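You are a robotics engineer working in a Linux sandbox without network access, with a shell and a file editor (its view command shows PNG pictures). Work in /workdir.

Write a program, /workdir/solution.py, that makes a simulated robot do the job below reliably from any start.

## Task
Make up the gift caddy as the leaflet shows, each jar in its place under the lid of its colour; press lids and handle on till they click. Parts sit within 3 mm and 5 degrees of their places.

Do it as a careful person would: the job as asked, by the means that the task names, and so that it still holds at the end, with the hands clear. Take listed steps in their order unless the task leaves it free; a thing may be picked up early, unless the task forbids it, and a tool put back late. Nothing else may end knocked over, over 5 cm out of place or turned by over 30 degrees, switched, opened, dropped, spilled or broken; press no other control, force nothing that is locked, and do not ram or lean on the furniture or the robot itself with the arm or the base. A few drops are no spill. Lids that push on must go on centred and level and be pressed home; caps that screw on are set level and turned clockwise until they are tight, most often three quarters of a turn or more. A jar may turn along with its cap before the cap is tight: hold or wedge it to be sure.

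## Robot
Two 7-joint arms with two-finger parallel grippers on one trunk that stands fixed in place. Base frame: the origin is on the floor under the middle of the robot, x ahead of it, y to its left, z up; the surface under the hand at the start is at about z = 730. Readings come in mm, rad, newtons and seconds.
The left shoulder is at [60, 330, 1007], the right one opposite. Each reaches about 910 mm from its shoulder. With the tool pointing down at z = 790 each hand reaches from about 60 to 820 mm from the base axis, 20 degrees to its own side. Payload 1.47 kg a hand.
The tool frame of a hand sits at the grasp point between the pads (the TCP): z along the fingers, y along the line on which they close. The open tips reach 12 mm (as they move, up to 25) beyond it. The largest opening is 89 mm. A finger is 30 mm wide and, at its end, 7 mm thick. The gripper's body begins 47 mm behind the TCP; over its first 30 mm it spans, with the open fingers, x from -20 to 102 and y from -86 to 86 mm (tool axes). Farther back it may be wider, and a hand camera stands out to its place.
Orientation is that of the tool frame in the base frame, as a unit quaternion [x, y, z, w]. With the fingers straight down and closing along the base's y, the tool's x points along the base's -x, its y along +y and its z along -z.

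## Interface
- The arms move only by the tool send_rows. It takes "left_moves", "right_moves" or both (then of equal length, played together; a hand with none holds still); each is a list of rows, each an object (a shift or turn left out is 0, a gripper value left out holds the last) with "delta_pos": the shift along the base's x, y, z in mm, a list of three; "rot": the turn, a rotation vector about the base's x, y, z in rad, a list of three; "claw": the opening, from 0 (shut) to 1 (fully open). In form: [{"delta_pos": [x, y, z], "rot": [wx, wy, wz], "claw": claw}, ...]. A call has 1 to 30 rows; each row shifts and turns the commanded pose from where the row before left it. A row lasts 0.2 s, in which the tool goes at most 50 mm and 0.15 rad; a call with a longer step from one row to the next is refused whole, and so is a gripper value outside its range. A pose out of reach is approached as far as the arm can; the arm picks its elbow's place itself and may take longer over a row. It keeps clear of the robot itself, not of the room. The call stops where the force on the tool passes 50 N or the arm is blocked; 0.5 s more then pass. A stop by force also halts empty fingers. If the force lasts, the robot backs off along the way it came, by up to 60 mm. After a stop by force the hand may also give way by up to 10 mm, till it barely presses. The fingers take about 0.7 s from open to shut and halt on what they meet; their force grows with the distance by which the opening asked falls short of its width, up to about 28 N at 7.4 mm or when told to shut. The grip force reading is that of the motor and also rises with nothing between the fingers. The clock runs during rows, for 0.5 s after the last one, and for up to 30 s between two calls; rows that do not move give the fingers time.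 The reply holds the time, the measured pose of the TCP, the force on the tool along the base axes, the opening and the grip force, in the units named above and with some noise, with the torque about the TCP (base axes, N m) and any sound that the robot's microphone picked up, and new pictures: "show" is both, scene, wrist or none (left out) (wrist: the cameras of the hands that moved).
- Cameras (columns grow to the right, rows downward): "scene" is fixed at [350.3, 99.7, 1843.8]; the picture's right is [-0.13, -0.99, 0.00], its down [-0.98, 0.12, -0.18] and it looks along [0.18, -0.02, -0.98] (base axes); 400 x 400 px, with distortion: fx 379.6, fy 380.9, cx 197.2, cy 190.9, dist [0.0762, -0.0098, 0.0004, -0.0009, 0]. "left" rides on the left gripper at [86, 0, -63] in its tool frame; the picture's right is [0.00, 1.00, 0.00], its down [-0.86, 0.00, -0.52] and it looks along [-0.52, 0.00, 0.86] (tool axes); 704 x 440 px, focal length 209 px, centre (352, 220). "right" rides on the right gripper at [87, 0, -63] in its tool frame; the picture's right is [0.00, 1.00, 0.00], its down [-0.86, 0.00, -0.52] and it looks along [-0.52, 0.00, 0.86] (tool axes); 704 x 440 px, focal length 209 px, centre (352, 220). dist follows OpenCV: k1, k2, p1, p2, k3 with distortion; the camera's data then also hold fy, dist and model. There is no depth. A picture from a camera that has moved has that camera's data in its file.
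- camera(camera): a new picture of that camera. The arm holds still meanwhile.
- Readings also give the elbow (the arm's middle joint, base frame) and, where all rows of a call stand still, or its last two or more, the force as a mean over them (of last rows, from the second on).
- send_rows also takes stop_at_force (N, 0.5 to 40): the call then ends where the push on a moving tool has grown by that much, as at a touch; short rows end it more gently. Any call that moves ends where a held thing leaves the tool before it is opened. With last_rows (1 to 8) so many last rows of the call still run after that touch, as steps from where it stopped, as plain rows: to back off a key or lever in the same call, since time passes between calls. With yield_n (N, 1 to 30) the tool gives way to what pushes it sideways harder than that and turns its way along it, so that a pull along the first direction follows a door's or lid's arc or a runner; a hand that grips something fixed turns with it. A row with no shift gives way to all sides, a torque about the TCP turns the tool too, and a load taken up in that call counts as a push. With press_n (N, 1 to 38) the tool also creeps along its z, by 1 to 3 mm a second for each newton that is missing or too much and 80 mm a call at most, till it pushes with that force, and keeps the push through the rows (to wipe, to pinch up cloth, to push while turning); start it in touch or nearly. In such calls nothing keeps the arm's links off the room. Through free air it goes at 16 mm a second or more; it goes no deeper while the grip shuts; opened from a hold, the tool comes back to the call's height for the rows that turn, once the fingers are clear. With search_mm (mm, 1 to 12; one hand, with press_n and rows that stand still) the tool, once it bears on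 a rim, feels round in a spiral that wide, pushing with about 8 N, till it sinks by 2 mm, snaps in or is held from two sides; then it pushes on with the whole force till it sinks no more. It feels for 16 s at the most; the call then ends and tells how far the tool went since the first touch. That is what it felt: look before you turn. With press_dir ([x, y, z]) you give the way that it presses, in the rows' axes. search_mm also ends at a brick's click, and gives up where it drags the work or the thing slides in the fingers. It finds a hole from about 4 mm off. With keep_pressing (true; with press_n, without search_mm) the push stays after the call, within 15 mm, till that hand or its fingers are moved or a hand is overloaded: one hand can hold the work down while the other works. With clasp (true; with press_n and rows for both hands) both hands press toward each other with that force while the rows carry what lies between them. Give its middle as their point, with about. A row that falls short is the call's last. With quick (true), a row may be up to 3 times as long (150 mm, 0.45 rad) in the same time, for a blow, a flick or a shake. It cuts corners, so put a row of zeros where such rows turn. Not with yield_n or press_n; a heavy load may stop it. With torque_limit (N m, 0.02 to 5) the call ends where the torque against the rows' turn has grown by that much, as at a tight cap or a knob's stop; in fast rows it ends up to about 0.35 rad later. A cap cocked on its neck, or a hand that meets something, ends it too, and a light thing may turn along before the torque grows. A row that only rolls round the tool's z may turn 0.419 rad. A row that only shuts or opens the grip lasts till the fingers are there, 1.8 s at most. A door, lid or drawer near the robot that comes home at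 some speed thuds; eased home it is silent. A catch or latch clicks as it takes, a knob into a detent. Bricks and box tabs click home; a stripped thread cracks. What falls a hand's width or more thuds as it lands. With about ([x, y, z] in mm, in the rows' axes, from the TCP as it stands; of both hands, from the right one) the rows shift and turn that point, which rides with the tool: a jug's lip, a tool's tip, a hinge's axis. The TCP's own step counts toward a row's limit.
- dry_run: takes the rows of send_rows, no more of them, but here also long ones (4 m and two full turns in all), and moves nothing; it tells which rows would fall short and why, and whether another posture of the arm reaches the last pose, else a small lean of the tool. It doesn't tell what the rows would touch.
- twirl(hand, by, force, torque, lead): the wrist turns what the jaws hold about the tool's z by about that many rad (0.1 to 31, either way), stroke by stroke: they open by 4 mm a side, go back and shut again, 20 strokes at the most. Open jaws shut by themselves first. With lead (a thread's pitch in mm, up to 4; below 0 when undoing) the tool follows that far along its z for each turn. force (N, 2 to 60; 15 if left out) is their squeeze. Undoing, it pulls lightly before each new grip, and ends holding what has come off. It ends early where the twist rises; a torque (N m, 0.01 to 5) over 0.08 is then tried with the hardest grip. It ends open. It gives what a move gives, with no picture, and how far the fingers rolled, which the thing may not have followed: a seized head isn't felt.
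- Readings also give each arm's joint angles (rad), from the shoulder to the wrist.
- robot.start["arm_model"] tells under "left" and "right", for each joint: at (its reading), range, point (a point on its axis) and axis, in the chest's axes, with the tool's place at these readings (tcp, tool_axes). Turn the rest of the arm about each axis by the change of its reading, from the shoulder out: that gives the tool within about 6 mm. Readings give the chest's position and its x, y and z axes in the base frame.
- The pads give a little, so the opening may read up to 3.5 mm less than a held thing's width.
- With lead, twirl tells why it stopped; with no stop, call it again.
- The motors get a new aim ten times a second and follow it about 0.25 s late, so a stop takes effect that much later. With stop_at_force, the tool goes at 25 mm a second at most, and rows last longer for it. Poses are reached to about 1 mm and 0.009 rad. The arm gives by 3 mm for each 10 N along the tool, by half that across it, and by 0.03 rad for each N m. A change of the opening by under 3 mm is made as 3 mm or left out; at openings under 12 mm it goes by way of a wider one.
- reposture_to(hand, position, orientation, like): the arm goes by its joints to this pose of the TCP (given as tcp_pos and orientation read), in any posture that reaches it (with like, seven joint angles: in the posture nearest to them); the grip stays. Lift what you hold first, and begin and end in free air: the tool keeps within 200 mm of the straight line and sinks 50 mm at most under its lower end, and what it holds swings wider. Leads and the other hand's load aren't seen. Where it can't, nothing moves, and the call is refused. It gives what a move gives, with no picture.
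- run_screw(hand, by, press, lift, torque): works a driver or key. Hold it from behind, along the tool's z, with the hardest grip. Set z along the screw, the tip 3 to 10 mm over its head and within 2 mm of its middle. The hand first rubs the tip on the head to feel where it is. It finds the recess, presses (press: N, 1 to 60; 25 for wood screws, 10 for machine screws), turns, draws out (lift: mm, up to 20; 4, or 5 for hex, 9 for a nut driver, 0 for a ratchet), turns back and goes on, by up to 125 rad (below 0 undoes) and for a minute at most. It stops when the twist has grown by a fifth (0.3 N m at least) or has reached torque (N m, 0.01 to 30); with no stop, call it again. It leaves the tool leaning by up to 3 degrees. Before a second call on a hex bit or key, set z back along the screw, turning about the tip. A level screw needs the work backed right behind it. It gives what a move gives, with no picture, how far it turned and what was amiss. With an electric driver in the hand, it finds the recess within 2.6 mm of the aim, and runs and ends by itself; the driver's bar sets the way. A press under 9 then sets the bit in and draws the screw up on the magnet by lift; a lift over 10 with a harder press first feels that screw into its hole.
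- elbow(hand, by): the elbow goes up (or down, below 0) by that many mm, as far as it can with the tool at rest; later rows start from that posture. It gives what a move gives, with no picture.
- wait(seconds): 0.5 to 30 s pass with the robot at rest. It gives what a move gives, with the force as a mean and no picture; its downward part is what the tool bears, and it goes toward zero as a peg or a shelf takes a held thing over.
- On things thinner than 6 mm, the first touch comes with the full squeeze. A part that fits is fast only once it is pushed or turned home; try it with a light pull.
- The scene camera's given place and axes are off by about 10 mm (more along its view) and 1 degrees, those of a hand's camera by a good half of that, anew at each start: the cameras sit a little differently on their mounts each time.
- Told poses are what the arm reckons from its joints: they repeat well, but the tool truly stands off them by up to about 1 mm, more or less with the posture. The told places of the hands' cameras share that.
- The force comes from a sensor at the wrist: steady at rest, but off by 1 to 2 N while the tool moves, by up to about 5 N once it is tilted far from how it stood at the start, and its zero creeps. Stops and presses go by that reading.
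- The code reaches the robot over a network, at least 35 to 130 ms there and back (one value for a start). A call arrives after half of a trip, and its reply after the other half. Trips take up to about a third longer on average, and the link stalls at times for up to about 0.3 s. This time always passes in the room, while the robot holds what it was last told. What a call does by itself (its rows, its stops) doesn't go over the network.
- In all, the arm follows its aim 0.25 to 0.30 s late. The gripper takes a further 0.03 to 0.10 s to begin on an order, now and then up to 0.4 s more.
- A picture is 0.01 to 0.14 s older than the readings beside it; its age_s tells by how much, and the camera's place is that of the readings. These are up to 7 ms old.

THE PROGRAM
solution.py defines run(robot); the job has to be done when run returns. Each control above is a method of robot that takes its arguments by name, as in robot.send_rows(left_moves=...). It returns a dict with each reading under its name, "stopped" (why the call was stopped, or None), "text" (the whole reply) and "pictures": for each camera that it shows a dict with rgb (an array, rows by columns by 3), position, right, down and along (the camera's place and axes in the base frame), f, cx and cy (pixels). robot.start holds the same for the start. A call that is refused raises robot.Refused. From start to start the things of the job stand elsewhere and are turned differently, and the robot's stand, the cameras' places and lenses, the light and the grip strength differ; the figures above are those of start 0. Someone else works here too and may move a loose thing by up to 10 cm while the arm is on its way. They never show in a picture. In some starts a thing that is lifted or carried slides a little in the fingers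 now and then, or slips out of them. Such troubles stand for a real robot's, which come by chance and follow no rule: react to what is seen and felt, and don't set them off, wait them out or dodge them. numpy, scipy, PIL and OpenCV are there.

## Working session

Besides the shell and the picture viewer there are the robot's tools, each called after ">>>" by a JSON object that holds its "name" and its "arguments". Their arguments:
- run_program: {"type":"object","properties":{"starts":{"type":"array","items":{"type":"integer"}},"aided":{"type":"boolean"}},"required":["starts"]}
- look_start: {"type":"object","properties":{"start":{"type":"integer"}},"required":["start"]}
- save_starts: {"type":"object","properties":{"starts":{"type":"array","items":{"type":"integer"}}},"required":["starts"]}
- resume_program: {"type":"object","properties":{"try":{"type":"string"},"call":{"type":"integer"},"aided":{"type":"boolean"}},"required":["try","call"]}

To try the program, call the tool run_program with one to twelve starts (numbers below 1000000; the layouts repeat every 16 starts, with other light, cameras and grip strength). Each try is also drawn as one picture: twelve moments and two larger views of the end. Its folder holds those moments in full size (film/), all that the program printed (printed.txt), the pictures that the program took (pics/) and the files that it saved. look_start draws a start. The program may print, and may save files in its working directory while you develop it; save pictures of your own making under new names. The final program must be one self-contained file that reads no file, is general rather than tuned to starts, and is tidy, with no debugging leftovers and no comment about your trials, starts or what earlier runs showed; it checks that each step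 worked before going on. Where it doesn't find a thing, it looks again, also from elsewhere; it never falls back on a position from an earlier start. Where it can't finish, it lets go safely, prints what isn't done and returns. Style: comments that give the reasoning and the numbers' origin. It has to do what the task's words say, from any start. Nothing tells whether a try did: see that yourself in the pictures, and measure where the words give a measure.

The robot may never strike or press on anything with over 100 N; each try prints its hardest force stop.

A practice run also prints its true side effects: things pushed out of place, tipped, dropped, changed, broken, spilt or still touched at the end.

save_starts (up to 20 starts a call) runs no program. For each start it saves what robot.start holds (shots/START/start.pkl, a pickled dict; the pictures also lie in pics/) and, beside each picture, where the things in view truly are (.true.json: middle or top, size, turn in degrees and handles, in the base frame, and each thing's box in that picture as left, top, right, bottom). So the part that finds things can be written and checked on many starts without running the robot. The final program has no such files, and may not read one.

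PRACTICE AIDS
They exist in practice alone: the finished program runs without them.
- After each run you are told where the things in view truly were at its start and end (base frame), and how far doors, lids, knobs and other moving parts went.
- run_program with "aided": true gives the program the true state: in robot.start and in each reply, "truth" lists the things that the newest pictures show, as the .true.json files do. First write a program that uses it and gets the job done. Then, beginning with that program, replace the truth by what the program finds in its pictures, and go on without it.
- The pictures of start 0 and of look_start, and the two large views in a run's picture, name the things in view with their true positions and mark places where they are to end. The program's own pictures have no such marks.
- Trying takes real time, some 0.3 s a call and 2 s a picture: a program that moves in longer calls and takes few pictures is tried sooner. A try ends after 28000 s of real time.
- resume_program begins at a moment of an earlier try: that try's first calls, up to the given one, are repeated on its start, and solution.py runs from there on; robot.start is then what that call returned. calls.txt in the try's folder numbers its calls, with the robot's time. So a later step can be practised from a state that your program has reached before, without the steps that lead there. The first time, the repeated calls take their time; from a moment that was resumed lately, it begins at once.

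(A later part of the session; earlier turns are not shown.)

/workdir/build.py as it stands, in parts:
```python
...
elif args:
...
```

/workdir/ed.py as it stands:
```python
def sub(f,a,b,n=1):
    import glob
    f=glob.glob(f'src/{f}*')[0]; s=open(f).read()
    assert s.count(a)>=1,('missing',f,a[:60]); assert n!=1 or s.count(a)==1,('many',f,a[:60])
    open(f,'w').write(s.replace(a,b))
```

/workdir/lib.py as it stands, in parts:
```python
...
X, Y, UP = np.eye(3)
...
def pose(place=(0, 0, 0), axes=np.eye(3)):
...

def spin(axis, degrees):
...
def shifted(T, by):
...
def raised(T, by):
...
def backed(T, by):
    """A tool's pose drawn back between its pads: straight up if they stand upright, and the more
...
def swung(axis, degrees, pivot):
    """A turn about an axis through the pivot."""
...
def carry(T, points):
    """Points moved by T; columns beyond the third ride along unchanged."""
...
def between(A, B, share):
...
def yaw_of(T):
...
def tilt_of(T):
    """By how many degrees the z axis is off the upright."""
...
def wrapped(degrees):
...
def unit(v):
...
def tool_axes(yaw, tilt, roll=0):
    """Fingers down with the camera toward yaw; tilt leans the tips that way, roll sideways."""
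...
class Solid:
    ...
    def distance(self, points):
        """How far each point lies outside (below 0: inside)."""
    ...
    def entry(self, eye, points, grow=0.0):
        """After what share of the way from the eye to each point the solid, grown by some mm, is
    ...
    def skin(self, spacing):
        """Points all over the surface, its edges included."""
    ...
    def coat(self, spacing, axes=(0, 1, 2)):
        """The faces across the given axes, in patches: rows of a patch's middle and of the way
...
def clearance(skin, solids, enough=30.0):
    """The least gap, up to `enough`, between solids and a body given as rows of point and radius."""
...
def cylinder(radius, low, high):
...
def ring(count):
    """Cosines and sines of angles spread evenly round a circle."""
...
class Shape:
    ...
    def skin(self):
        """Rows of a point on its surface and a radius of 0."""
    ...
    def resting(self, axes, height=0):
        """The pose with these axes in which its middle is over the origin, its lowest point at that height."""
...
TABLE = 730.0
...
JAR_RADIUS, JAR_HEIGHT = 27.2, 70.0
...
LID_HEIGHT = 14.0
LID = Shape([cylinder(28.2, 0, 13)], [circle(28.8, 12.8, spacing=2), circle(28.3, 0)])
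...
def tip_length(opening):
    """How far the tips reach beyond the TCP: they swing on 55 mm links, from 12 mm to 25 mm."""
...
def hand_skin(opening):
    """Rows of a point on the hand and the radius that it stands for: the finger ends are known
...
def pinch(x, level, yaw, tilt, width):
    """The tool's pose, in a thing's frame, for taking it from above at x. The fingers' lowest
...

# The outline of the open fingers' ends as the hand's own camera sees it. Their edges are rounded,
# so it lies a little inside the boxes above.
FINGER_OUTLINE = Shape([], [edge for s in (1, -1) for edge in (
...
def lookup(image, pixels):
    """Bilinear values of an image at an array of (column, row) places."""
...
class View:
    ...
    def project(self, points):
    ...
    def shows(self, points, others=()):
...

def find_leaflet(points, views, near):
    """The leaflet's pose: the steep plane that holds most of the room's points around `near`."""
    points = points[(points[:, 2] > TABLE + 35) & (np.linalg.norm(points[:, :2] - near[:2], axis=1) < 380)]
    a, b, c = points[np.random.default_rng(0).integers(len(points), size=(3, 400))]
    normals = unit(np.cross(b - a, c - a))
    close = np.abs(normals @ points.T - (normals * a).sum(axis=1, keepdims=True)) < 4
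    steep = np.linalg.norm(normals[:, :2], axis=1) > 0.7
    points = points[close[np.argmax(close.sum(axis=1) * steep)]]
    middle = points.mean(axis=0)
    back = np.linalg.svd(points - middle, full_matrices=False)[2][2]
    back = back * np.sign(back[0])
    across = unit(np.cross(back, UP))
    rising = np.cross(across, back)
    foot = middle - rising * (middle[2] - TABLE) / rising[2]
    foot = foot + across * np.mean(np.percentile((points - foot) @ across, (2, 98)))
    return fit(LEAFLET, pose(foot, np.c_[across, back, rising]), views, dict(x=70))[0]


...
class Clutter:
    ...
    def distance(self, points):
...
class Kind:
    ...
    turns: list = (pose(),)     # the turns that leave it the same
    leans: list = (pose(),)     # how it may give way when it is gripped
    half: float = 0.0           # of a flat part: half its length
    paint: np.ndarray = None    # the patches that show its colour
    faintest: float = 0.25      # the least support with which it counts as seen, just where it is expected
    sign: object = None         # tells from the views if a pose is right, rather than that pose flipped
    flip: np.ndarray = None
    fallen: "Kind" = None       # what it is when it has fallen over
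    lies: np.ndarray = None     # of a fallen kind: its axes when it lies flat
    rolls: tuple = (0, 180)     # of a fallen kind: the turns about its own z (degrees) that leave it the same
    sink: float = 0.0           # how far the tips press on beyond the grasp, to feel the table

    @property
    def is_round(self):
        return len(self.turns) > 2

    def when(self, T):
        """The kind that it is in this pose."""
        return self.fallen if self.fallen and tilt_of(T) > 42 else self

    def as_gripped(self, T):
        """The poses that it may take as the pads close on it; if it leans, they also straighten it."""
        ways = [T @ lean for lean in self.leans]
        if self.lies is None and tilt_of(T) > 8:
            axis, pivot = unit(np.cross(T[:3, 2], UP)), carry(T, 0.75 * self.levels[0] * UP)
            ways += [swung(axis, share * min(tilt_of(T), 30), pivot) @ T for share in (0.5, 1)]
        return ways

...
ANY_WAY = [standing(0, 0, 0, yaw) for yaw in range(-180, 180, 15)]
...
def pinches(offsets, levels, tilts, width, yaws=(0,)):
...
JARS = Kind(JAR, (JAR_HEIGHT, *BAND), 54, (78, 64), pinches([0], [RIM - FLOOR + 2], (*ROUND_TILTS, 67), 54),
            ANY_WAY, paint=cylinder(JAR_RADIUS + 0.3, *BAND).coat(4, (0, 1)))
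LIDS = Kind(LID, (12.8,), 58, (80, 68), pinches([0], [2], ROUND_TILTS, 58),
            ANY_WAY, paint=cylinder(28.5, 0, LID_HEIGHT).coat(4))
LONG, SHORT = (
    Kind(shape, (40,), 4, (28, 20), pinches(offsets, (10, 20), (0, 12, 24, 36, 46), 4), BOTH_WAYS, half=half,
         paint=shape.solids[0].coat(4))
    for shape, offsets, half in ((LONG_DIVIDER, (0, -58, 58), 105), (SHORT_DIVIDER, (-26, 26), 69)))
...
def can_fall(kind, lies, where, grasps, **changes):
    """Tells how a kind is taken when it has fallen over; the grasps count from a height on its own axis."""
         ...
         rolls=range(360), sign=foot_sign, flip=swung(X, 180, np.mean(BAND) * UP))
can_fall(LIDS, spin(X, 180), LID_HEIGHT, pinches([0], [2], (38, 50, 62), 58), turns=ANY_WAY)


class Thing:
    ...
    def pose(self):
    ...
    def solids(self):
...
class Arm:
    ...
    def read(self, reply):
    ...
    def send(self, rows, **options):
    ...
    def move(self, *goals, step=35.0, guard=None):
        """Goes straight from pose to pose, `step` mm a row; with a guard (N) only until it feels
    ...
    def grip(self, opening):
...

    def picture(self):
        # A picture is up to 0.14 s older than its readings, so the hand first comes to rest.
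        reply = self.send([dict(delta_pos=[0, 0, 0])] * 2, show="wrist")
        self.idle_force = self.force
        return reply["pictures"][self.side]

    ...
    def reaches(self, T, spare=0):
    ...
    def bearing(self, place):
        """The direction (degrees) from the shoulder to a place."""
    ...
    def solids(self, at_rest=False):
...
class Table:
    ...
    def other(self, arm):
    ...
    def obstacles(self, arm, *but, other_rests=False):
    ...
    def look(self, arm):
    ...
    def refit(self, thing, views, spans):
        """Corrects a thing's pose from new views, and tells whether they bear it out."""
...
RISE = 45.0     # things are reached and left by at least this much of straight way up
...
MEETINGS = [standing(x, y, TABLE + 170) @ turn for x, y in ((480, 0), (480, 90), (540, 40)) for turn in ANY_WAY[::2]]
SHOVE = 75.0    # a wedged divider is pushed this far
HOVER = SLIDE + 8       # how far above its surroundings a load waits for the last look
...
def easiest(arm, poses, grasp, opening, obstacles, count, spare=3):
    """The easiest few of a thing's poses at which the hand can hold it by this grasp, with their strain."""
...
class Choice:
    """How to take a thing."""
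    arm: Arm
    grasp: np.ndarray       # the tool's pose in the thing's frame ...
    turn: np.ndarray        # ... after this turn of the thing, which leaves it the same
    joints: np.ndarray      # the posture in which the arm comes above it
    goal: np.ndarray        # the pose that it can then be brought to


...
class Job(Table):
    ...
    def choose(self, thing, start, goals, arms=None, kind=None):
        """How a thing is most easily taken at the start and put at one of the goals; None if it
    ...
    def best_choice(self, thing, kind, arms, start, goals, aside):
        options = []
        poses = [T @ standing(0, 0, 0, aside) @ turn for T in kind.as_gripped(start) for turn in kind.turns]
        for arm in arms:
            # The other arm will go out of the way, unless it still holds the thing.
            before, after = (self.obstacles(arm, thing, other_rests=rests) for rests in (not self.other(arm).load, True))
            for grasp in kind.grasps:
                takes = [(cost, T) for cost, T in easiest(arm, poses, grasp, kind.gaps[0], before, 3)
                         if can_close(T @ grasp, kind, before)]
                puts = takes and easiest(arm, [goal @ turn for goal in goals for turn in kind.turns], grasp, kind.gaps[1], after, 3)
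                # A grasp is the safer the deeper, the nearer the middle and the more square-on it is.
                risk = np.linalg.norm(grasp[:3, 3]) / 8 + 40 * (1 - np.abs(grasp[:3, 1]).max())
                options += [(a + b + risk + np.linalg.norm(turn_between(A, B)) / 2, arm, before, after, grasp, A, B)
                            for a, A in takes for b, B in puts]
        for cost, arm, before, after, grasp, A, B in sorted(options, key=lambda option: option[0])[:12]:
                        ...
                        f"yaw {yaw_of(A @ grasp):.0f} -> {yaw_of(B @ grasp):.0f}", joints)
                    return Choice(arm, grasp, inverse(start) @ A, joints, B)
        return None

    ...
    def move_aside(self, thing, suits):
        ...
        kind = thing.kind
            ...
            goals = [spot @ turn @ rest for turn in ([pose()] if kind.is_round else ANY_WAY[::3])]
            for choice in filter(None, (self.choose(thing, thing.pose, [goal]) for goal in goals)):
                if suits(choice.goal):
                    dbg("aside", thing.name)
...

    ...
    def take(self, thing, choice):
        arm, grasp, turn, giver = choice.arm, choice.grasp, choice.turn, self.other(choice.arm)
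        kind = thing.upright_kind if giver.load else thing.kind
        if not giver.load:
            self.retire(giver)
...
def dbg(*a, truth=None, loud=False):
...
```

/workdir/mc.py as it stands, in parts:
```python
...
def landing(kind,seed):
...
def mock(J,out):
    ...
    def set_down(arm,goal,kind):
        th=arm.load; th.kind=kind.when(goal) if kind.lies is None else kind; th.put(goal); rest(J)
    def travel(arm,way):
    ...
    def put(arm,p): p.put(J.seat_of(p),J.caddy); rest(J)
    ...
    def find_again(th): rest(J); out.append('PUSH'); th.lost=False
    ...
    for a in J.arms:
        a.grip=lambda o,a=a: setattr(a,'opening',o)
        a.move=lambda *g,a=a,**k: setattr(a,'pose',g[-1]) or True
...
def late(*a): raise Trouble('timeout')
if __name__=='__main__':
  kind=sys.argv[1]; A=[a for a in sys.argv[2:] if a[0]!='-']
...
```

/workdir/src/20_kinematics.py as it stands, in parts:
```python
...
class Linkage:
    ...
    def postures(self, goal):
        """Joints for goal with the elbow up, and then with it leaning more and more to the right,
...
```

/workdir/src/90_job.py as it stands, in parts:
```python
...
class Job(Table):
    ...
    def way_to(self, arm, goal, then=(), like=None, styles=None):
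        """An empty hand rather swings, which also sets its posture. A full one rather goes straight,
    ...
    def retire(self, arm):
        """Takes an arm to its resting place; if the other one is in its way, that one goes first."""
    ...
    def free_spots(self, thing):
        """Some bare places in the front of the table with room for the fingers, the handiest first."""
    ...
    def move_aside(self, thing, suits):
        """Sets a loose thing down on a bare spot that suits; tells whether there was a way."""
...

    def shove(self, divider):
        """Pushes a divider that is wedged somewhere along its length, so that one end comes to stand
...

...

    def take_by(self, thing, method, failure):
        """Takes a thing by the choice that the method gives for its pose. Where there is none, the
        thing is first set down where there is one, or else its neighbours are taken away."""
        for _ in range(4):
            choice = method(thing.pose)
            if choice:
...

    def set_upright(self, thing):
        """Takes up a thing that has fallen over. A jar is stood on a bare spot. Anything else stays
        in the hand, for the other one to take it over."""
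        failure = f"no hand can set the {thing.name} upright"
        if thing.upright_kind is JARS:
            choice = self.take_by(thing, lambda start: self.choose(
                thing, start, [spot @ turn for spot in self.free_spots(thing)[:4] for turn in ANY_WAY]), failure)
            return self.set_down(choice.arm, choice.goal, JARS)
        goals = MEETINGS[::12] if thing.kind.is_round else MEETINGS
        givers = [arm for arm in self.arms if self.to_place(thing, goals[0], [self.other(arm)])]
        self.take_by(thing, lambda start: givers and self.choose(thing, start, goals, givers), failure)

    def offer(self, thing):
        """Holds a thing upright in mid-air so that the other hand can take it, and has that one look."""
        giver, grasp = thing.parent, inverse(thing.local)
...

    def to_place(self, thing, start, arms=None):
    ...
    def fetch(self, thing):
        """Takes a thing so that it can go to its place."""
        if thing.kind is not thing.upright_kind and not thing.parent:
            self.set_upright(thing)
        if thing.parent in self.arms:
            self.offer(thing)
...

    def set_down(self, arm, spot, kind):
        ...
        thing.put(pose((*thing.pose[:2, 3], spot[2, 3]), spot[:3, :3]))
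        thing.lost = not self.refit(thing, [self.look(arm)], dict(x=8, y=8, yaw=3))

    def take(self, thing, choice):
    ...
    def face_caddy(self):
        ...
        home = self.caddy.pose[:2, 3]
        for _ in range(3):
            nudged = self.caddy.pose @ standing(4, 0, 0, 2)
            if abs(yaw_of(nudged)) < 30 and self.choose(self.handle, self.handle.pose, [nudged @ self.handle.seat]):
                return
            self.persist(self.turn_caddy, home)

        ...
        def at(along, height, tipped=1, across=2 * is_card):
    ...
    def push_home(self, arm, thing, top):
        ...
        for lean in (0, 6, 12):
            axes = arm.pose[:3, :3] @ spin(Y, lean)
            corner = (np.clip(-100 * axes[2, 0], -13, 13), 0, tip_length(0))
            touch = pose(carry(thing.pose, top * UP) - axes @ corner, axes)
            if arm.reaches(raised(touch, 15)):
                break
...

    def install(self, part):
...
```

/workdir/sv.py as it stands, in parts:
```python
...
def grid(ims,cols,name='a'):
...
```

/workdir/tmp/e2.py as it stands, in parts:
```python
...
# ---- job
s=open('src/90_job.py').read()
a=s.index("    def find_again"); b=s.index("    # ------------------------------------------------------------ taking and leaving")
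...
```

```bash
cd /workdir && cat > tmp/e5.py <<'E'
from ed import sub
sub('62','''def find_leaflet(''','''def hollow_sign(T, views):
    """Above 0 if a lid has its open side where T has it. A view into that side shows the inner
    wall darker by 30 % and more, while the top is even to within 10 %."""
    votes = 0.0
    for view in views:
        facing = unit(view.eye - carry(T, LID_HEIGHT / 2 * UP)) @ T[:3, 2]
        spots = carry(T, [(radius * c, radius * s, LID_HEIGHT * (facing > 0)) for c, s in ring(40) for radius in (12, 19, 23)])
        if abs(facing) > 0.35 and view.shows(spots).all():
            grey = lookup(view.smooth, view.project(spots)).max(axis=1)
            votes += np.sign(facing) * np.clip(np.percentile(grey, 8) / np.median(grey) - 0.84, -0.1, 0.15)
    return votes


def find_leaflet(''')
sub('65','''            ANY_WAY, paint=cylinder(28.5, 0, LID_HEIGHT).coat(4))''','''            ANY_WAY, paint=cylinder(28.5, 0, LID_HEIGHT).coat(4), sign=hollow_sign, flip=swung(X, 180, LID_HEIGHT / 2 * UP))''')
sub('65','''        return self.fallen if self.fallen and tilt_of(T) > 42 else self''','''        return self.fallen if self.fallen and tilt_of(T) > tilt_of(self.fallen.lies) / 2 - 3 else self''')
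sub('65','''if it leans, they also straighten it."""''','''a flat part that leans is also straightened."""''')
sub('65','''        if self.lies is None and tilt_of(T) > 8:''','''        if self.lies is None and not self.is_round and tilt_of(T) > 8:''')
sub('65','''    lies: np.ndarray = None ''','''    spare: "Kind" = None        # the same thing in another grip, for getting it out of a tight spot
    lies: np.ndarray = None ''')
sub('65','''can_fall(LIDS, spin(X, 180), LID_HEIGHT, pinches([0], [2], (38, 50, 62), 58), turns=ANY_WAY)
''','''can_fall(LIDS, spin(X, 180), LID_HEIGHT, pinches([0], [2], (0, 20, 38, 50, 62), 58), turns=ANY_WAY)
# A jar that has rolled against something is taken by its ends. The pads reach 17 mm past its axis,
# so that they bear on the rim of its mouth.
JARS.fallen.spare = dataclasses.replace(JARS.fallen, width=70, gaps=(88, 82), grasps=[
    pose(JAR_HEIGHT / 2 * UP, spin(Y, 90).T @ tool_axes(yaw, tilt)) @ pose((17 - tip_length(70)) * UP)
    for yaw in (90, -90) for tilt in (0, 15, 30, 45, 58, -15)])
''')
sub('80','''    arm: Arm
''','''    arm: Arm
    kind: Kind
''')
sub('90','''Choice(arm, grasp,''','''Choice(arm, kind, grasp,''')
sub('90','''        arm, grasp, turn, giver = choice.arm, choice.grasp, choice.turn, self.other(choice.arm)
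        kind = thing.upright_kind if giver.load else thing.kind
''','''        arm, kind, grasp, turn, giver = choice.arm, choice.kind, choice.grasp, choice.turn, self.other(choice.arm)
''')
sub('90','''            for choice in filter(None, (self.choose(thing, thing.pose, [goal]) for goal in goals)):
                if suits(choice.goal):''','''            grips = filter(None, (kind, kind.spare))
            for choice in filter(None, (self.choose(thing, thing.pose, [goal], kind=grip) for grip in grips for goal in goals)):
                if suits(choice.goal):''')
E
PYTHONPATH=. python tmp/e5.py && python build.py && grep -n "def tilt_of" -A3 src/10* && grep -n "def tool_axes" -A6 src/10* && export OMP_NUM_THREADS=1 && (timeout 200 python mc.py jar 1 3 11 13 19 -f > tmp/mcj.txt 2>&1 &) ; timeout 100 python -X faulthandler -c "
import faulthandler,sys; faulthandler.dump_traceback_later(40,exit=True); sys.argv=['mc','jar','20','21']; exec(open('mc.py').read())" 2>&1 | tail -8; sleep 20; cat tmp/mcj.txt
```

```text
79:def tilt_of(T):
80-    """By how many degrees the z axis is off the upright."""
81-    return np.degrees(np.arccos(np.clip(T[2, 2], -1, 1)))
82-
92:def tool_axes(yaw, tilt, roll=0):
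93-    """Fingers down with the camera toward yaw; tilt leans the tips that way, roll sideways."""
94-    return spin(UP, yaw) @ spin(Y, -tilt) @ spin(X, 180 + roll)
jar 20 [508 220] ok take:oral0 take:oral32 take:oral0 15s
jar 1 [769 271] ok take:grel0 take:grel32 take:grel22 25s
jar 3 [702 221] FAIL no hand can set the  4s
jar 11 [863 460] FAIL no hand can set the  0s
jar 26 [430 420] ok take:oral32 take:oral0 4s
jar 27 [711 237] FAIL no hand can set the  take:blul0 10s
jar 28 [704 253] ok take:pinl20 take:pinl0 6s
```

```bash
cd /workdir && pkill -f mc.py; cat > mcd.py <<'E'
from mc import *
def top(J,th,sc=1.0):
    im=np.full((520,520,3),235,np.uint8); m=carry(th.pose,th.kind.shape.skin[:,:3].mean(0))
    P=lambda p: np.c_[260-(p[:,1]-m[1])*sc,260-(p[:,0]-m[0])*sc].astype(np.int32)
    S=sorted(J.solids(th),key=lambda s:s.T[2,3])
    for s,c in [(s,None) for s in S]+[(s,(220,40,40)) for s in th.solids()]:
        p=s.skin(200 if s.reach>300 else 10); h=p[:,2].max()-TABLE; g=int(max(0,200-h*1.5))
        cv2.fillConvexPoly(im,cv2.convexHull(P(p)),c or (g,g,min(255,g+50)))
    return im
if __name__=='__main__':
  ims=[]
  for seed in map(int,sys.argv[2:]):
    J,th,f=landing(sys.argv[1],seed); ims.append(top(J,th)); cv2.putText(ims[-1],str(seed),(5,30),0,1,(0,0,0),2)
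    for kind in filter(None,(th.kind,th.kind.spare)):
      for arm in J.arms:
        ob=J.obstacles(arm,th,other_rests=True); o=[]
        for g in kind.grasps:
            T=th.pose@g; tw=abs(wrapped(yaw_of(T)-arm.bearing(T[:3,3]))); lean=180-tilt_of(T)
            if not(arm.reaches(T,3) and arm.reaches(backed(T,RISE),3)) or tw+3>(168 if lean<10 else 133): continue
            sk=hand_skin(kind.gaps[0]); gap,who=min((clearance(carry(backed(T,h),sk),[s],12),i) for h in (0,15,45) for i,s in enumerate(ob))
            s=ob[who]; z=0
            if gap<1.1: z=sk[np.argmin(s.distance(carry(T,sk[:,:3]))-sk[:,3]),2]
            o.append(f'{lean:.0f}/{tw:.0f}:{gap:.0f}'+(f'@{z:.0f}' if gap<1.1 else '' if easiest(arm,[th.pose],g,kind.gaps[0],ob,1) else 'L'))
        print(seed,kind.width,arm.side[0],*o)
  grid(ims,3)
E
export OMP_NUM_THREADS=1; python mcd.py jar 3 11 13 19 27
```

```text
3 54 l 0/15:-4@-25 10/15:-9@-25 15/15:-3@5 30/15:-3@17 0/15:-2@-44 10/15:-6@-44 15/15:-3@11 30/15:-3@5
3 54 r
3 70 l 0/75:-3@-7 15/75:-3@-44 30/75:-11@-44 45/75:-17@-59 58/76:-25@-59 15/75:-3@1 0/105:-3@-7 15/105:-3@1 30/105:-3@1 15/105:-8@-60
3 70 r 58/25:-25@-59
11 54 l
11 54 r
11 70 l 45/33:1@-104 58/33:-5@-104
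11 70 r
13 54 l 0/2:-2@17 10/2:-5@-60 20/2:-13@-60 32/2:-25@-60 15/2:-2@17 30/2:-2@17 0/2:-2@17 10/2:-5@-60 20/2:-13@-60 32/2:-27@-74 15/2:-2@17 30/2:-2@17
13 54 r 0/115:-2@17 0/65:-2@17 10/115:-2@17 20/115:-2@17 32/114:-2@17 44/114:-3@17 15/65:-2@17 30/66:-2@17 10/116:-2@17 20/115:-2@17 32/115:-2@17 44/115:-3@17 15/64:-2@17 30/65:-2@17
13 70 l 0/92:3 15/92:2 30/92:5 45/92:1@-47 58/92:-4@-47 15/92:5 0/88:3 15/88:5 30/88:3 45/88:4 58/88:1 15/88:2
13 70 r 0/155:3 0/25:3 15/25:5 30/25:3 45/25:4 58/25:1
19 54 l 0/92:-2@5 0/88:-2@5 10/92:-2@17 10/88:-2@-10 20/92:-2@17 20/87:-2@-10 32/92:-10@-102 32/87:-2@-10 44/91:-19@-102 44/87:-6@-60 15/92:-2@-10 15/88:-2@17 30/93:-2@-10 30/88:-2@17 0/93:-2@5 0/87:-2@5 10/93:-2@17 10/86:-2@-10 20/93:-2@17 20/86:-2@-10 32/93:-2@17 32/86:-2@-10 44/92:-8@-102 44/86:-6@-60 15/94:-2@-10 15/87:-2@17 30/94:-2@-10 30/87:-2@17
19 54 r 30/37:-2@-10 30/37:-2@-10
19 70 l 0/3:9 15/3:8 30/3:9 45/3:8 58/3:6 15/3:-11@-60
19 70 r 45/53:8 58/53:6
27 54 l 0/27:-2@5 0/153:-2@5 10/27:-3@-2 10/153:-3@17 15/27:-3@11 30/27:-3@17 0/27:-3@5 0/153:-3@5 10/27:-3@-2 10/153:-3@11 15/27:-3@-2 30/28:-3@17
27 54 r
27 70 l 0/63:-8@1 15/63:-8@13 30/63:-9@13 45/63:-9@7 58/63:-9@1 15/63:-9@13 0/117:-8@1 15/117:-9@13 15/117:-8@13
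27 70 r
```

View /workdir/v/a.png

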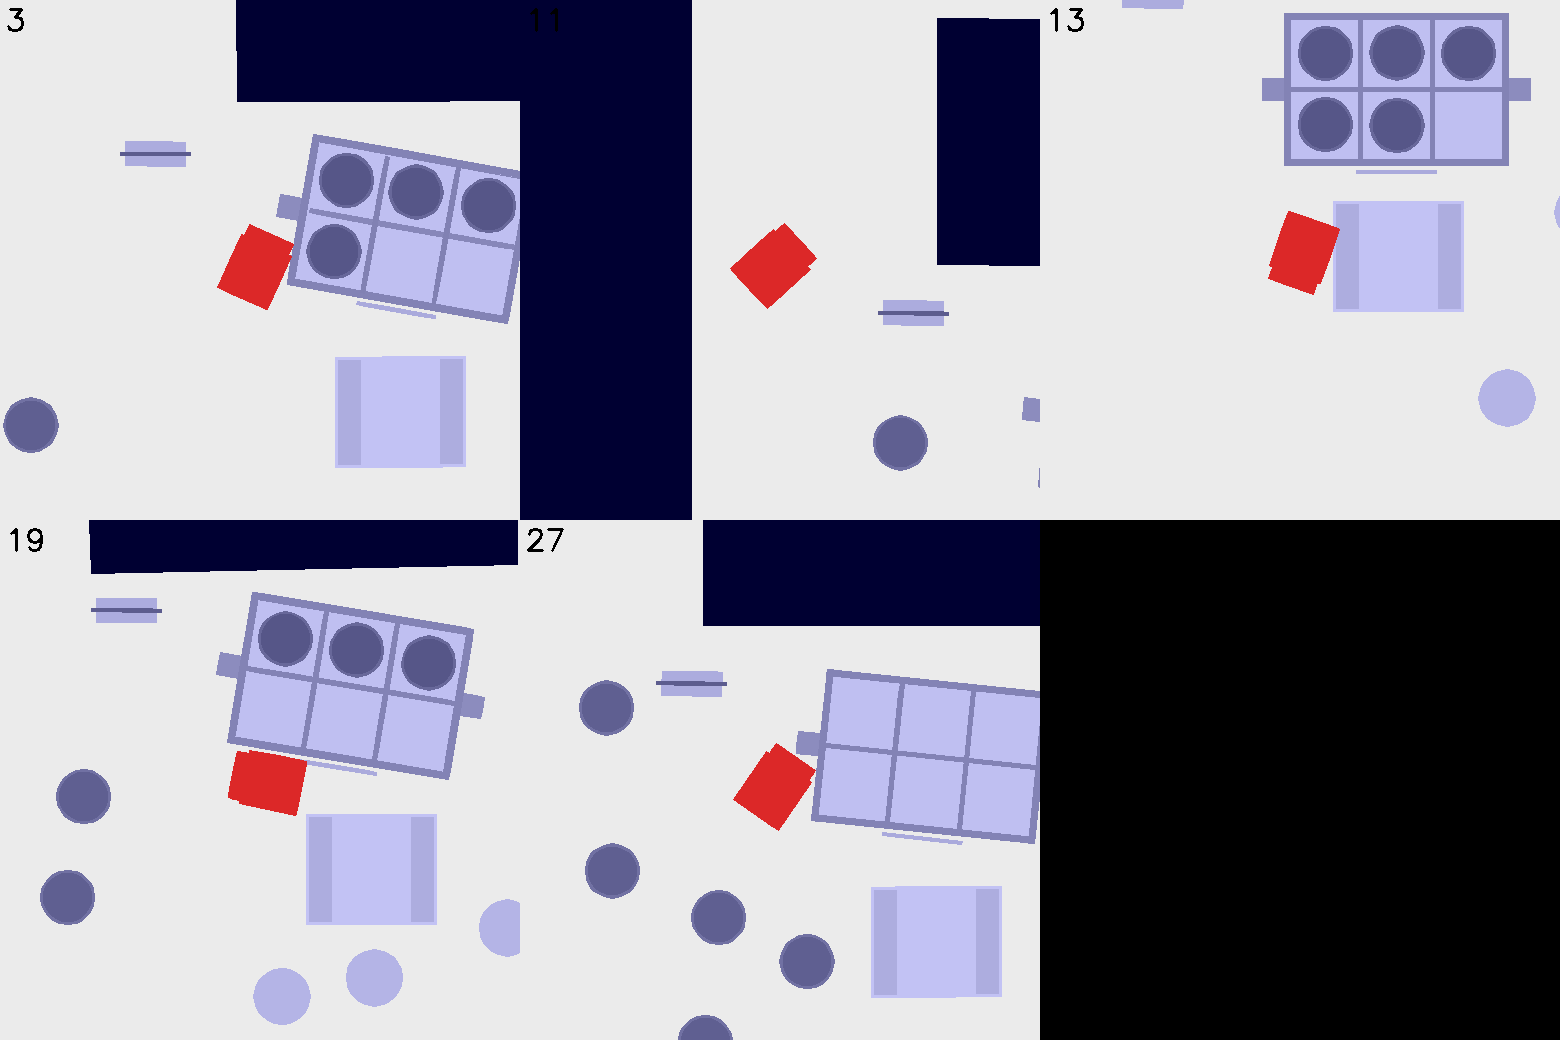

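```bash
cd /workdir && cat > tmp/e5.py <<'E'
from ed import sub
s=open('src/90_job.py').read(); a=s.index("    def shove("); b=s.index("    def take_by(")
open('src/90_job.py','w').write(s[:a]+'''    def drag(self, thing, gain):
        """Presses the shut fingertips on a thing that lies, and draws it some way over the table:
        to where it has more room, or in from afar. Tells whether there was a way with such a gain."""
        if thing.parent or thing.kind is JARS or not thing.colour:
            return False
        points, others = carry(thing.pose, thing.kind.shape.skin[:, :3]), self.solids(thing) + self.ground[:1]

        def merit(shift):
            gaps = np.min([solid.distance(points + shift) for solid in others], axis=0)
            return gaps.clip(max=30).mean() + 3 * min(0, gaps.min()) - 0.3 * max(0, (points + shift)[:, 0].mean() - 700)

        along = unit(thing.pose[:3, 2 if thing in self.jars else 0] * (1, 1, 0))
        merits = {turn: (merit(DRAG / 2 * spin(UP, turn) @ along) + merit(DRAG * spin(UP, turn) @ along)) / 2 for turn in range(0, 360, 20)}
        for turn in sorted(merits, key=merits.get, reverse=True)[:5]:
            way = spin(UP, turn) @ along
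            # A jar rolls half as far as the tips go, so they begin a little behind its top.
            spot = carry(thing.pose, thing.kind.paint[:, :3].mean(axis=0)) - 10 * way + 50 * UP
            depth = 100 * min(solid.entry(spot, [spot - 100 * UP])[0] for solid in thing.solids())
            if depth == 100 or merits[turn] < merit(0) + gain:
                continue
            for lean, aside, arm in itertools.product((0, 15, 30, 45, 58, 68), (0, 30, -30, 60, -60, 90, -90), self.arms):
                T = fingertips_on(spot - depth * UP, tool_axes(arm.bearing(spot) + aside, lean))
                end, obstacles = shifted(T, DRAG * way), self.obstacles(arm, thing, other_rests=True)
                if all(easiest(arm, [between(T, end, share)], pose(), 0, obstacles, 1) for share in (0, 0.5, 1)):
                    dbg("  drag", arm.side, T[:3, 3], way, lean, aside, round(merits[turn] - merit(0), 1))
                    self.retire(self.other(arm))
                    arm.grip(0)
                    self.travel(arm, self.way_to(arm, backed(T, RISE), [T, end]))
                    thing.lost = True
                    if not arm.move(raised(T, 10), raised(T, -22), step=5, guard=3):
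                        dbg("   touch", (arm.pose - T)[:3, 3], arm.force - arm.idle_force)
                        arm.wipe(DRAG * way)
                        dbg("   wiped", (arm.pose - T)[:3, 3], arm.force - arm.idle_force)
                    arm.move(backed(arm.pose, RISE), step=15)
                    thing.put(shifted(thing.pose, DRAG * way))
                    self.find_again(thing)
                    return True
        return False

    def make_room(self, thing):
        """Does what it can to give the fingers room at a thing, and tells whether it could. A short
        divider may go in before its twin; the nearest jar or lid can go to a bare spot."""
        skin = carry(thing.pose, thing.kind.shape.skin)
        gaps = {part: clearance(skin, part.solids(), 90) for part in self.parts if part is not thing and not part.parent}
        near = sorted((part for part in gaps if gaps[part] < 90), key=gaps.get)
        for part in near:
            if part.kind is thing.upright_kind is SHORT and gaps[part] < 40:
                self.install(part)
                return True
        return self.drag(thing, 3) or any(
            self.move_aside(part, lambda T: clearance(skin, part.kind.shape.at(T), 100) == 100) for part in near) or self.drag(thing, -1)

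'''+s[b:])
sub('90','''        for _ in range(4):
            choice = method(thing.pose)''','''        for _ in range(7):
            choice = method(thing.pose)''')
sub('90','''            axes = arm.pose[:3, :3] @ spin(Y, lean)
            corner = (np.clip(-100 * axes[2, 0], -13, 13), 0, tip_length(0))
            touch = pose(carry(thing.pose, top * UP) - axes @ corner, axes)
''','''            touch = fingertips_on(carry(thing.pose, top * UP), arm.pose[:3, :3] @ spin(Y, lean))
''')
sub('40','''
# The outline of the open''','''

def fingertips_on(point, axes):
    """The tool's pose in which the shut fingers touch a point from above; if they lean, with a corner."""
    return pose(point - axes @ (np.clip(-100 * axes[2, 0], -13, 13), 0, tip_length(0)), axes)


# The outline of the open''')
sub('80','''SHOVE = 75.0    # a wedged divider is pushed this far''','''DRAG = 50.0     # a stroke of the fingertips; after a longer one they would run off a rolling jar''')
sub('70','''    def picture(self):''','''    def wipe(self, shift):
        """Goes along at 20 mm a second, pressing down with 5 N."""
        count = int(np.linalg.norm(shift) / 4)
        rows = [dict(delta_pos=[0, 0, 0])] * 4 + [dict(delta_pos=list(shift / count))] * count
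        self.send(rows, press_n=5, press_dir=[0, 0, -1], yield_n=15)

    def picture(self):''')
E
PYTHONPATH=. python tmp/e5.py && python build.py && sed -i 's/        a.grip=lambda o,a=a/        a.wipe=lambda s:None; a.grip=lambda o,a=a/; s/a.move=lambda \*g,a=a,\*\*k: setattr(a,.pose.,g\[-1\]) or True/a.move=lambda *g,a=a,**k: setattr(a,"pose",g[-1]) or True/' mc.py && export OMP_NUM_THREADS=1 && (timeout 500 python mc.py jar 21 50 > tmp/mcj2.txt 2>&1 &) ; timeout 300 python mc.py jar 3 11 13 19 27 -f; timeout 100 python mc.py lid 8 -f;  timeout 200 python mc.py flip 0 12; cat tmp/mcj2.txt
```

```text
jar 3 [702 221] ok PUSH take:blul0 take:blul32 take:blul8 24s
jar 11 [863 460] ok PUSH take:redl30 take:redl32 take:redl8 8s
jar 13 [546 179] ok take:orar15 take:orar32 take:oral8 8s
jar 19 [640 192] ok take:pinl0 take:pinl32 take:pinl0 21s
jar 27 [711 237] ok PUSH take:redl20 take:redl22 8s
lid 8 [813  17] FAIL no hand can take the 6s
jar 21 [541 263] ok take:yell0 take:yell32 take:yell22 9s
jar 22 [610 199] ok take:blul0 take:blur32 take:blul0 7s
jar 23 [718 244] ok PUSH take:redl20 take:redl22 7s
jar 24 [756 281] ok PUSH take:grel0 take:grel32 take:grer30 12s
jar 25 [569 186] ok take:pinl32 take:pinl0 4s
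jar 26 [430 420] ok take:oral32 take:oral0 3s
jar 27 [711 237] ok PUSH take:redl20 take:redl22 8s
jar 28 [704 253] ok take:pinl20 take:pinl0 4s
jar 29 [544 339] ok take:oral0 take:oral32 take:oral8 20s
jar 30 [814 227] ok PUSH PUSH take:redl20 take:redl15 8s
jar 31 [652 219] ok take:pinl0 take:pinr32 take:pinl0 8s
jar 32 [507 173] ok take:orar0 take:orar32 take:orar8 9s
jar 33 [578 292] ok take:oral0 take:orar20 take:oral8 25s
jar 34 [452 273] ok take:redl20 take:redl15 22s
jar 35 [750 378] ok take:redl0 take:redl20 take:redl8 31s
jar 36 [578 363] ok take:grel0 take:grer20 take:grer38 23s
jar 37 [756 250] ok take:redl0 take:redr32 take:redl22 7s
jar 38 [485 214] ok take:yelr30 take:yell32 take:yell15 7s
jar 39 [535 256] ok take:oral32 take:orar15 4s
jar 40 [602 438] ok take:pinl0 take:pinl20 take:pinl0 10s
jar 41 [620 240] ok take:pinl0 take:pinl32 take:pinl8 18s
jar 42 [655 272] ok take:redl0 take:redl32 take:redl22 8s
jar 43 [580 226] ok take:pinl0 take:pinl32 take:pinl0 20s
```

```bash
cd /workdir && export OMP_NUM_THREADS=1; timeout 100 python -c "
import faulthandler,sys; faulthandler.dump_traceback_later(45,exit=True); sys.argv=['mc','flip','0','1','-v']; exec(open('mc.py').read())" 2>&1 | cut -c1-150 | tail -32; python mcd.py lid 8 | cut -c1-400; tail -6 tmp/mcj2.txt
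```

```text
Timeout (0:00:45)!
Thread 0x00007fd457b1c780 (most recent call first):
  File "/workdir/lib.py", line 197 in distance
  File "/workdir/lib.py", line 250 in clearance
  File "/workdir/lib.py", line 1477 in strain
  File "/workdir/lib.py", line 1485 in <genexpr>
  File "/workdir/lib.py", line 1485 in easiest
  File "/workdir/lib.py", line 1704 in best_choice
  File "/workdir/lib.py", line 1694 in <genexpr>
  File "/workdir/lib.py", line 1695 in choose
  File "/workdir/lib.py", line 1825 in <lambda>
  File "/workdir/lib.py", line 1744 in move_aside
  File "/workdir/lib.py", line 1811 in take_by
  File "/workdir/lib.py", line 1825 in set_upright
  File "/workdir/lib.py", line 1845 in fetch
  File "/workdir/lib.py", line 2152 in install
  File "<string>", line 58 in <module>
  File "<string>", line 2 in <module>
8 58 l
8 58 r
jar 42 [655 272] ok take:redl0 take:redl32 take:redl22 8s
jar 43 [580 226] ok take:pinl0 take:pinl32 take:pinl0 20s
jar 44 [750 319] ok take:blul32 take:blul8 3s
jar 45 [470 266] ok take:oral32 take:oral0 4s
jar 46 [651 249] ok take:pinl0 take:pinl32 take:pinl0 8s
jar 47 [712 360] ok take:redl0 take:redl20 take:redl15 6s
```

```bash
cd /workdir && cat > tmp/e5.py <<'E'
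from ed import sub
s=open('src/90_job.py').read(); a=s.index("    def set_upright("); b=s.index("    def offer(")
open('src/90_job.py','w').write(s[:a]+'''    def set_upright(self, thing):
        """Takes up a thing that has fallen over. A jar is stood on a bare spot. A lid can be turned
        by only two thirds of the way; let go just above the table, it settles on its open side.
        Anything else stays in the hand, for the other one to take it over."""
        failure = f"no hand can set the {thing.name} upright"
        if thing.upright_kind.is_round:
            turns = ANY_WAY if thing in self.jars else [turn @ LID.resting(spin(X, 60), 25) for turn in ANY_WAY[::2]]
            choice = self.take_by(thing, lambda start: self.choose(
                thing, start, [spot @ turn for spot in self.free_spots(thing)[:3] for turn in turns]), failure)
            return self.set_down(choice.arm, choice.goal, thing.upright_kind)
        givers = [arm for arm in self.arms if self.to_place(thing, MEETINGS[0], [self.other(arm)])]
        self.take_by(thing, lambda start: givers and self.choose(thing, start, MEETINGS, givers), failure)

'''+s[b:])
sub('90','''        thing.lost = not self.refit(thing, [self.look(arm)], dict(x=8, y=8, yaw=3))
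''','''        if not self.refit(thing, [self.look(arm)], dict(x=8, y=8, yaw=3)):
            self.find_again(thing)
''')
sub('90','''        if thing.kind is not thing.upright_kind and not thing.parent:
            self.set_upright(thing)
''','''        for _ in range(3):
            if thing.kind is not thing.upright_kind and not thing.parent:
                self.set_upright(thing)
''')
sub('65','(0, 20, 38, 50, 62)','(0, 30, 55, 62)')
E
PYTHONPATH=. python tmp/e5.py && python build.py && grep -n "def backed" -A5 src/10* && sed -i 's/th.kind=kind.when(goal) if kind.lies is None else kind; th.put(goal); rest(J)/th.kind=kind; th.put(standing(*goal[:2,3],TABLE) if kind is LIDS else goal); out.append(f"put{180-tilt_of(goal@inverse(th.local)):.0f}" if 0 else ""); rest(J)/' mc.py && export OMP_NUM_THREADS=1 && timeout 300 python mc.py flip 0 4 -v | cut -c1-150 | tail -30
```

```text
40:def backed(T, by):
41-    """A tool's pose drawn back between its pads: straight up if they stand upright, and the more
42-    along the fingers the flatter they lie."""
43-    up = UP - T[2, 1] * T[:3, 1]
44-    return shifted(T, by * unit(up - (1 - np.linalg.norm(up)) * T[:3, 2]))
45-
      orange lid: right cost 7.9 tilt 0 x 0 yaw 29 -> 30 [ 0.3  0.6  0.   1.7 -0.   0.8 -0.2]
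      orange lid: right cost 8.0 tilt 0 x 0 yaw 29 -> 30 [ 0.3  0.6  0.   1.7 -0.   0.8 -0.2]
      orange lid: right cost 7.9 tilt 0 x 0 yaw 29 -> 45 [ 0.3  0.6  0.   1.7 -0.   0.8 -0.2]
      orange lid: right cost 7.9 tilt 0 x 0 yaw 29 -> 30 [ 0.3  0.6  0.   1.7 -0.   0.8 -0.2]
      orange lid: right cost 7.7 tilt 0 x 0 yaw 29 -> 30 [ 0.3  0.6  0.   1.7 -0.   0.8 -0.2]
      orange lid: right cost 7.9 tilt 0 x 0 yaw 29 -> 30 [ 0.3  0.6  0.   1.7 -0.   0.8 -0.2]
      orange lid: right cost 7.9 tilt 0 x 0 yaw 29 -> 45 [ 0.3  0.6  0.   1.7 -0.   0.8 -0.2]
      orange lid: right cost 7.9 tilt 0 x 0 yaw 29 -> 45 [ 0.3  0.6  0.   1.7 -0.   0.8 -0.2]
      orange lid: right cost 7.9 tilt 0 x 0 yaw 29 -> 30 [ 0.3  0.6  0.   1.7 -0.   0.8 -0.2]
      orange lid: right cost 7.8 tilt 0 x 0 yaw 29 -> 30 [ 0.3  0.6  0.   1.7 -0.   0.8 -0.2]
        drag right [ 624.5 -140.2  767.5] [-0.9  0.5  0. ] 0 0 0.0
      orange lid: right cost 7.8 tilt 0 x 0 yaw 29 -> 30 [ 0.4  0.5  0.   1.9 -0.   0.8 -0.1]
      orange lid: right cost 7.8 tilt 0 x 0 yaw 29 -> 45 [ 0.4  0.5  0.   1.9 -0.   0.8 -0.1]
      orange lid: right cost 7.8 tilt 0 x 0 yaw 29 -> 30 [ 0.4  0.5  0.   1.9 -0.   0.8 -0.1]
      orange lid: right cost 7.9 tilt 0 x 0 yaw 29 -> 45 [ 0.4  0.5  0.   1.9 -0.   0.8 -0.1]
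      orange lid: right cost 7.9 tilt 0 x 0 yaw 29 -> 45 [ 0.4  0.5  0.   1.9 -0.   0.8 -0.1]
      orange lid: right cost 7.9 tilt 0 x 0 yaw 29 -> 30 [ 0.4  0.5  0.   1.9 -0.   0.8 -0.1]
      orange lid: right cost 7.8 tilt 0 x 0 yaw 29 -> 45 [ 0.4  0.5  0.   1.9 -0.   0.8 -0.1]
      orange lid: right cost 7.7 tilt 0 x 0 yaw 29 -> 30 [ 0.4  0.5  0.   1.9 -0.   0.8 -0.1]
      orange lid: right cost 7.9 tilt 0 x 0 yaw 29 -> 45 [ 0.4  0.5  0.   1.9 -0.   0.8 -0.1]
      orange lid: right cost 8.0 tilt 0 x 0 yaw 14 -> 15 [ 0.4  0.5  0.   1.9 -0.   0.8  0.2]
        drag left [ 581.8 -114.1  767.5] [-0.9  0.5  0. ] 0 0 0.0
      orange lid: right cost 7.7 tilt 0 x 0 yaw 29 -> 30 [ 0.5  0.4  0.   2.  -0.   0.7 -0. ]
      orange lid: right cost 7.7 tilt 0 x 0 yaw 29 -> 45 [ 0.5  0.4  0.   2.  -0.   0.7 -0. ]
      orange lid: left cost 7.7 tilt 0 x 0 yaw -46 -> -45 [ 0.7  0.7  0.   1.5  0.   0.9 -0.1]
      orange lid: left cost 7.8 tilt 0 x 0 yaw -31 -> -30 [0.7 0.7 0.  1.5 0.  0.9 0.2]
      orange lid: right cost 7.7 tilt 0 x 0 yaw 29 -> 45 [ 0.5  0.4  0.   2.  -0.   0.7 -0. ]
      orange lid: left cost 7.7 tilt 0 x 0 yaw -46 -> -45 [ 0.7  0.7  0.   1.5  0.   0.9 -0.1]
flip 0 [ 616 -135] FAIL timeout PUSH PUSH 240s
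```

```bash
cd /workdir && cat > t_tmp.py <<'E'
from mc import *
J,th,f=landing('flip',0); arm=J.arms[1]; ob=J.obstacles(arm,th,other_rests=True); spot=J.free_spots(th)[0]; print(spot[:3,3])
for g in (62,55,-30):
    grasp=pose(LID_HEIGHT*UP,spin(X,180).T)@pinch(0,2,0,g,58)
    print(g,'takes',len(easiest(arm,[th.pose@t for t in ANY_WAY],grasp,80,ob,24)))
    for tilt,h in ((60,25),(60,40),(68,15),(68,30),(60,60)):
        o=[]
        for sgn in (1,-1):
          for turn in ANY_WAY[::2]:
            G=spot@turn@LID.resting(spin(Y,sgn*tilt),h); T=G@grasp
            if tilt_of(T)<80: continue
            tw=wrapped(yaw_of(T)-arm.bearing(T[:3,3]))
            o.append(f"{180-tilt_of(T):.0f}/{tw:.0f}:{clearance(carry(T,hand_skin(68)),ob):.0f}{'r'*int(arm.reaches(T,3))}{'p'*len(list(arm.linkage.postures(T)))}{'E'*len(easiest(arm,[G],grasp,68,ob,1))}")
        print('  ',tilt,h,*o)
E
python t_tmp.py; cat src/20_kinematics.py | sed -n 25,81p
```

```text
[520.   0. 730.]
62 takes 7
   60 25 58/-34:-20 58/-5:-24 58/23:-12 58/52:-12 58/82:-12rppppp 58/112:-12rppppp 58/143:-12rppp 58/174:-12rpp 58/-155:-12rpppp 58/-124:-12rppppp 58/-93:-12rppppp 58/-64:-12ppppp
   60 40 58/-34:-20 58/-5:-20 58/23:-6 58/52:-1 58/82:-0rppppp 58/112:3rpppppE 58/143:3rppp 58/174:3rp 58/-155:3rppp 58/-124:3rpppppE 58/-93:3rpppppE 58/-64:3ppppp
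   68 15 50/-34:-20 50/-5:-18 50/23:-7 50/53:-6 50/82:-2rppppp 50/112:-2rppppp 50/143:-2rppp 50/174:-2rpp 50/-155:-2rpppp 50/-124:-2rppppp 50/-93:-2rppppp 50/-64:-2rppppp
   68 30 50/-34:-20 50/-5:-24 50/23:-6 50/53:9 50/82:10rpppppE 50/112:13rpppppE 50/143:13rpp 50/174:13rp 50/-155:13rpp 50/-124:13rppppE 50/-93:13rpppppE 50/-64:13rpppppE
   60 60 58/-34:-19 58/-5:-23 58/23:-6 58/52:19 58/82:19rpppppE 58/112:23rpppppE 58/143:23rpp 58/174:23rp 58/-155:23rppp 58/-124:23rppppE 58/-93:23rpppppE 58/-64:23rpppppE
55 takes 7
   60 25 65/-34:-22 65/-5:-22 65/23:-22 65/52:-22 65/82:-22rppppp 65/112:-22rppppp 65/143:-22rppp 65/174:-22rpp 65/-155:-22rpppp 65/-124:-22rppppp 65/-93:-22rppppp 65/-64:-22
   60 40 65/-34:-19 65/-5:-25 65/23:-13 65/52:-13 65/82:-13rppppp 65/112:-13rppppp 65/143:-13rppp 65/174:-13rpp 65/-155:-13rppp 65/-124:-13rppppp 65/-93:-13rppppp 65/-64:-13
   68 15 57/-34:-20 57/-5:-24 57/23:-18 57/53:-18 57/82:-18rppppp 57/112:-18rppppp 57/143:-18rppp 57/174:-18rpp 57/-155:-18rpppp 57/-124:-18rppppp 57/-93:-18rppppp 57/-64:-18ppppp
   68 30 57/-34:-20 57/-5:-20 57/23:-6 57/53:-5 57/82:-3rppppp 57/112:-3rppppp 57/143:-3rppp 57/174:-3rpp 57/-155:-3rppp 57/-124:-3rppppp 57/-93:-3rppppp 57/-64:-3rppppp
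   60 60 65/-34:-20 65/-5:-23 65/23:-7 65/52:3 65/82:3rpppppE 65/112:7rpppppE 65/143:7rppp 65/174:7rp 65/-155:7rppp 65/-124:7rpppppE 65/-93:7rpppppE 65/-64:7pp
-30 takes 4
   60 25 90/130:-16rpppp 90/158:-16r 90/-176:-16r 90/-137:-16rppppp 90/-105:-16rppppp 90/-76:-16 90/-47:-27 90/-21:-19 90/7:-16 90/40:-16 90/69:-16rppppp 90/100:-16rppppp
   60 40 90/130:-1rppppp 90/158:-1r 90/-176:-1r 90/-137:-1rppppp 90/-105:-1rppppp 90/-76:-4 90/-47:-27 90/-21:-21 90/7:-9 90/40:-5 90/69:-1rppppp 90/100:-1rppppp
   68 15 82/-37:-10rppppp 82/-6:-10r 82/25:-10r 82/56:-10rppppp 82/86:-10rppppp 82/116:-10 82/146:-26 82/175:-25 82/-156:-10 82/-127:-10 82/-98:-10rppppp 82/-68:-10rppppp
   68 30 82/-37:5rpppppE 82/-6:5r 82/25:5r 82/56:5rppppp 82/86:5rppppp 82/116:-3 82/146:-25 82/175:-26 82/-156:-10 82/-127:1 82/-98:5rpppppE 82/-68:5rpppppE
   60 60 90/130:19rppppp 90/158:19r 90/-176:19r 90/-137:15rppppp 90/-105:19rppppp 90/-76:12 90/-47:-25 90/-21:-25 90/7:-9 90/40:8 90/69:11rpppppE 90/100:19rpppppE
        R, t = np.eye(3), np.zeros(3)
        points, axes = np.empty((7, 3)), np.empty((7, 3))
        for i, turn in enumerate(turns):
            points[i], axes[i] = R @ self.points[i] + t, R @ self.axes[i]
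            R = R @ turn
            t = points[i] - R @ self.points[i]
        return pose(t, R) @ self.tool, points, axes

    def stretch(self, T):
        """The least distance from shoulder to wrist joint with which the tool takes this pose."""
        out = T[:3, 3] - self.wrist_back * T[:3, 2] - self.shoulder
        along = out @ T[:3, 2]
        return np.hypot(along, np.linalg.norm(out - along * T[:3, 2]) - self.wrist_aside)

    def follow(self, q, goal, elbow_normal=None):
        """Joints for goal by least joint motion from q, as the robot follows rows; None if there
        are none. With elbow_normal the elbow is also brought into the plane across that."""
        for _ in range(40):
            T, points, axes = self.forward(q)
            # Lengths in metres, so that they weigh about as much as the angles.
            J = np.vstack([np.cross(axes, T[:3, 3] - points).T / 1000, axes.T])
            miss = np.r_[(goal[:3, 3] - T[:3, 3]) / 1000, turn_between(T, goal)]
            arrived = np.linalg.norm(miss) < 5e-4
            if elbow_normal is not None:
                swing = np.cross(axes, points[3] - points) @ elbow_normal * (np.arange(7) < 3)
                J = np.vstack([J, swing / 1000])
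                miss = np.r_[miss, (self.shoulder - points[3]) @ elbow_normal / 1000]
            if arrived and np.linalg.norm(miss) < 2e-3:
                inside = (q > self.limits[:, 0] + 0.05) & (q < self.limits[:, 1] - 0.05)
                return q if inside.all() else None
            step = J.T @ np.linalg.solve(J @ J.T + 1e-5 * np.eye(len(J)), miss)
            q = q + step * min(1, 0.4 / np.abs(step).max())
        return None

    def postures(self, goal):
        """Joints for goal with the elbow up, and then with it leaning more and more to the right,
        away from the wall along the table's left side."""
        out = goal[:3, 3] - self.wrist_back * goal[:3, 2] - self.shoulder
        bearing = np.degrees(np.arctan2(out[1], out[0]))
        roll = wrapped(np.degrees(np.arctan2(goal[0, 1], -goal[1, 1])) - bearing)
        sense = np.sign(self.axes[0, 2])
        guess = np.array([sense * np.radians(bearing), 0.4, 0, 1.8, 0, 1.0, -sense * np.radians(roll)])
        for lean in (0, 8, 16, 26, 38):
            q = self.follow(guess, goal, spin(unit(out), lean) @ unit(np.cross(UP, out)))
            # If it leans, it leans well over: from a nearly upright upper arm it would swing wildly.
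            if q is not None and self.forward(q)[1][3, 1] < self.leftmost and (lean == 0 or abs(q[1]) > 0.55):
                if abs(q[2]) > np.pi / 2:
                    # Half a turn of joints 1 and 3 with joint 2 mirrored is the same posture, off the limits.
                    q[:3] = q[0] - np.pi * np.sign(q[0]), -q[1], q[2] - np.pi * np.sign(q[2])
                yield q

    def leaned(self, q, degrees):
        """The tool's pose and the joints after the whole arm has rolled to the right about its shoulder."""
        T, points, _ = self.forward(q)
        roll = swung(X, degrees, self.shoulder)
        normal = unit(np.cross(points[3] - self.shoulder, points[5] - self.shoulder))
        return roll @ T, self.follow(q, roll @ T, roll[:3, :3] @ normal)
```

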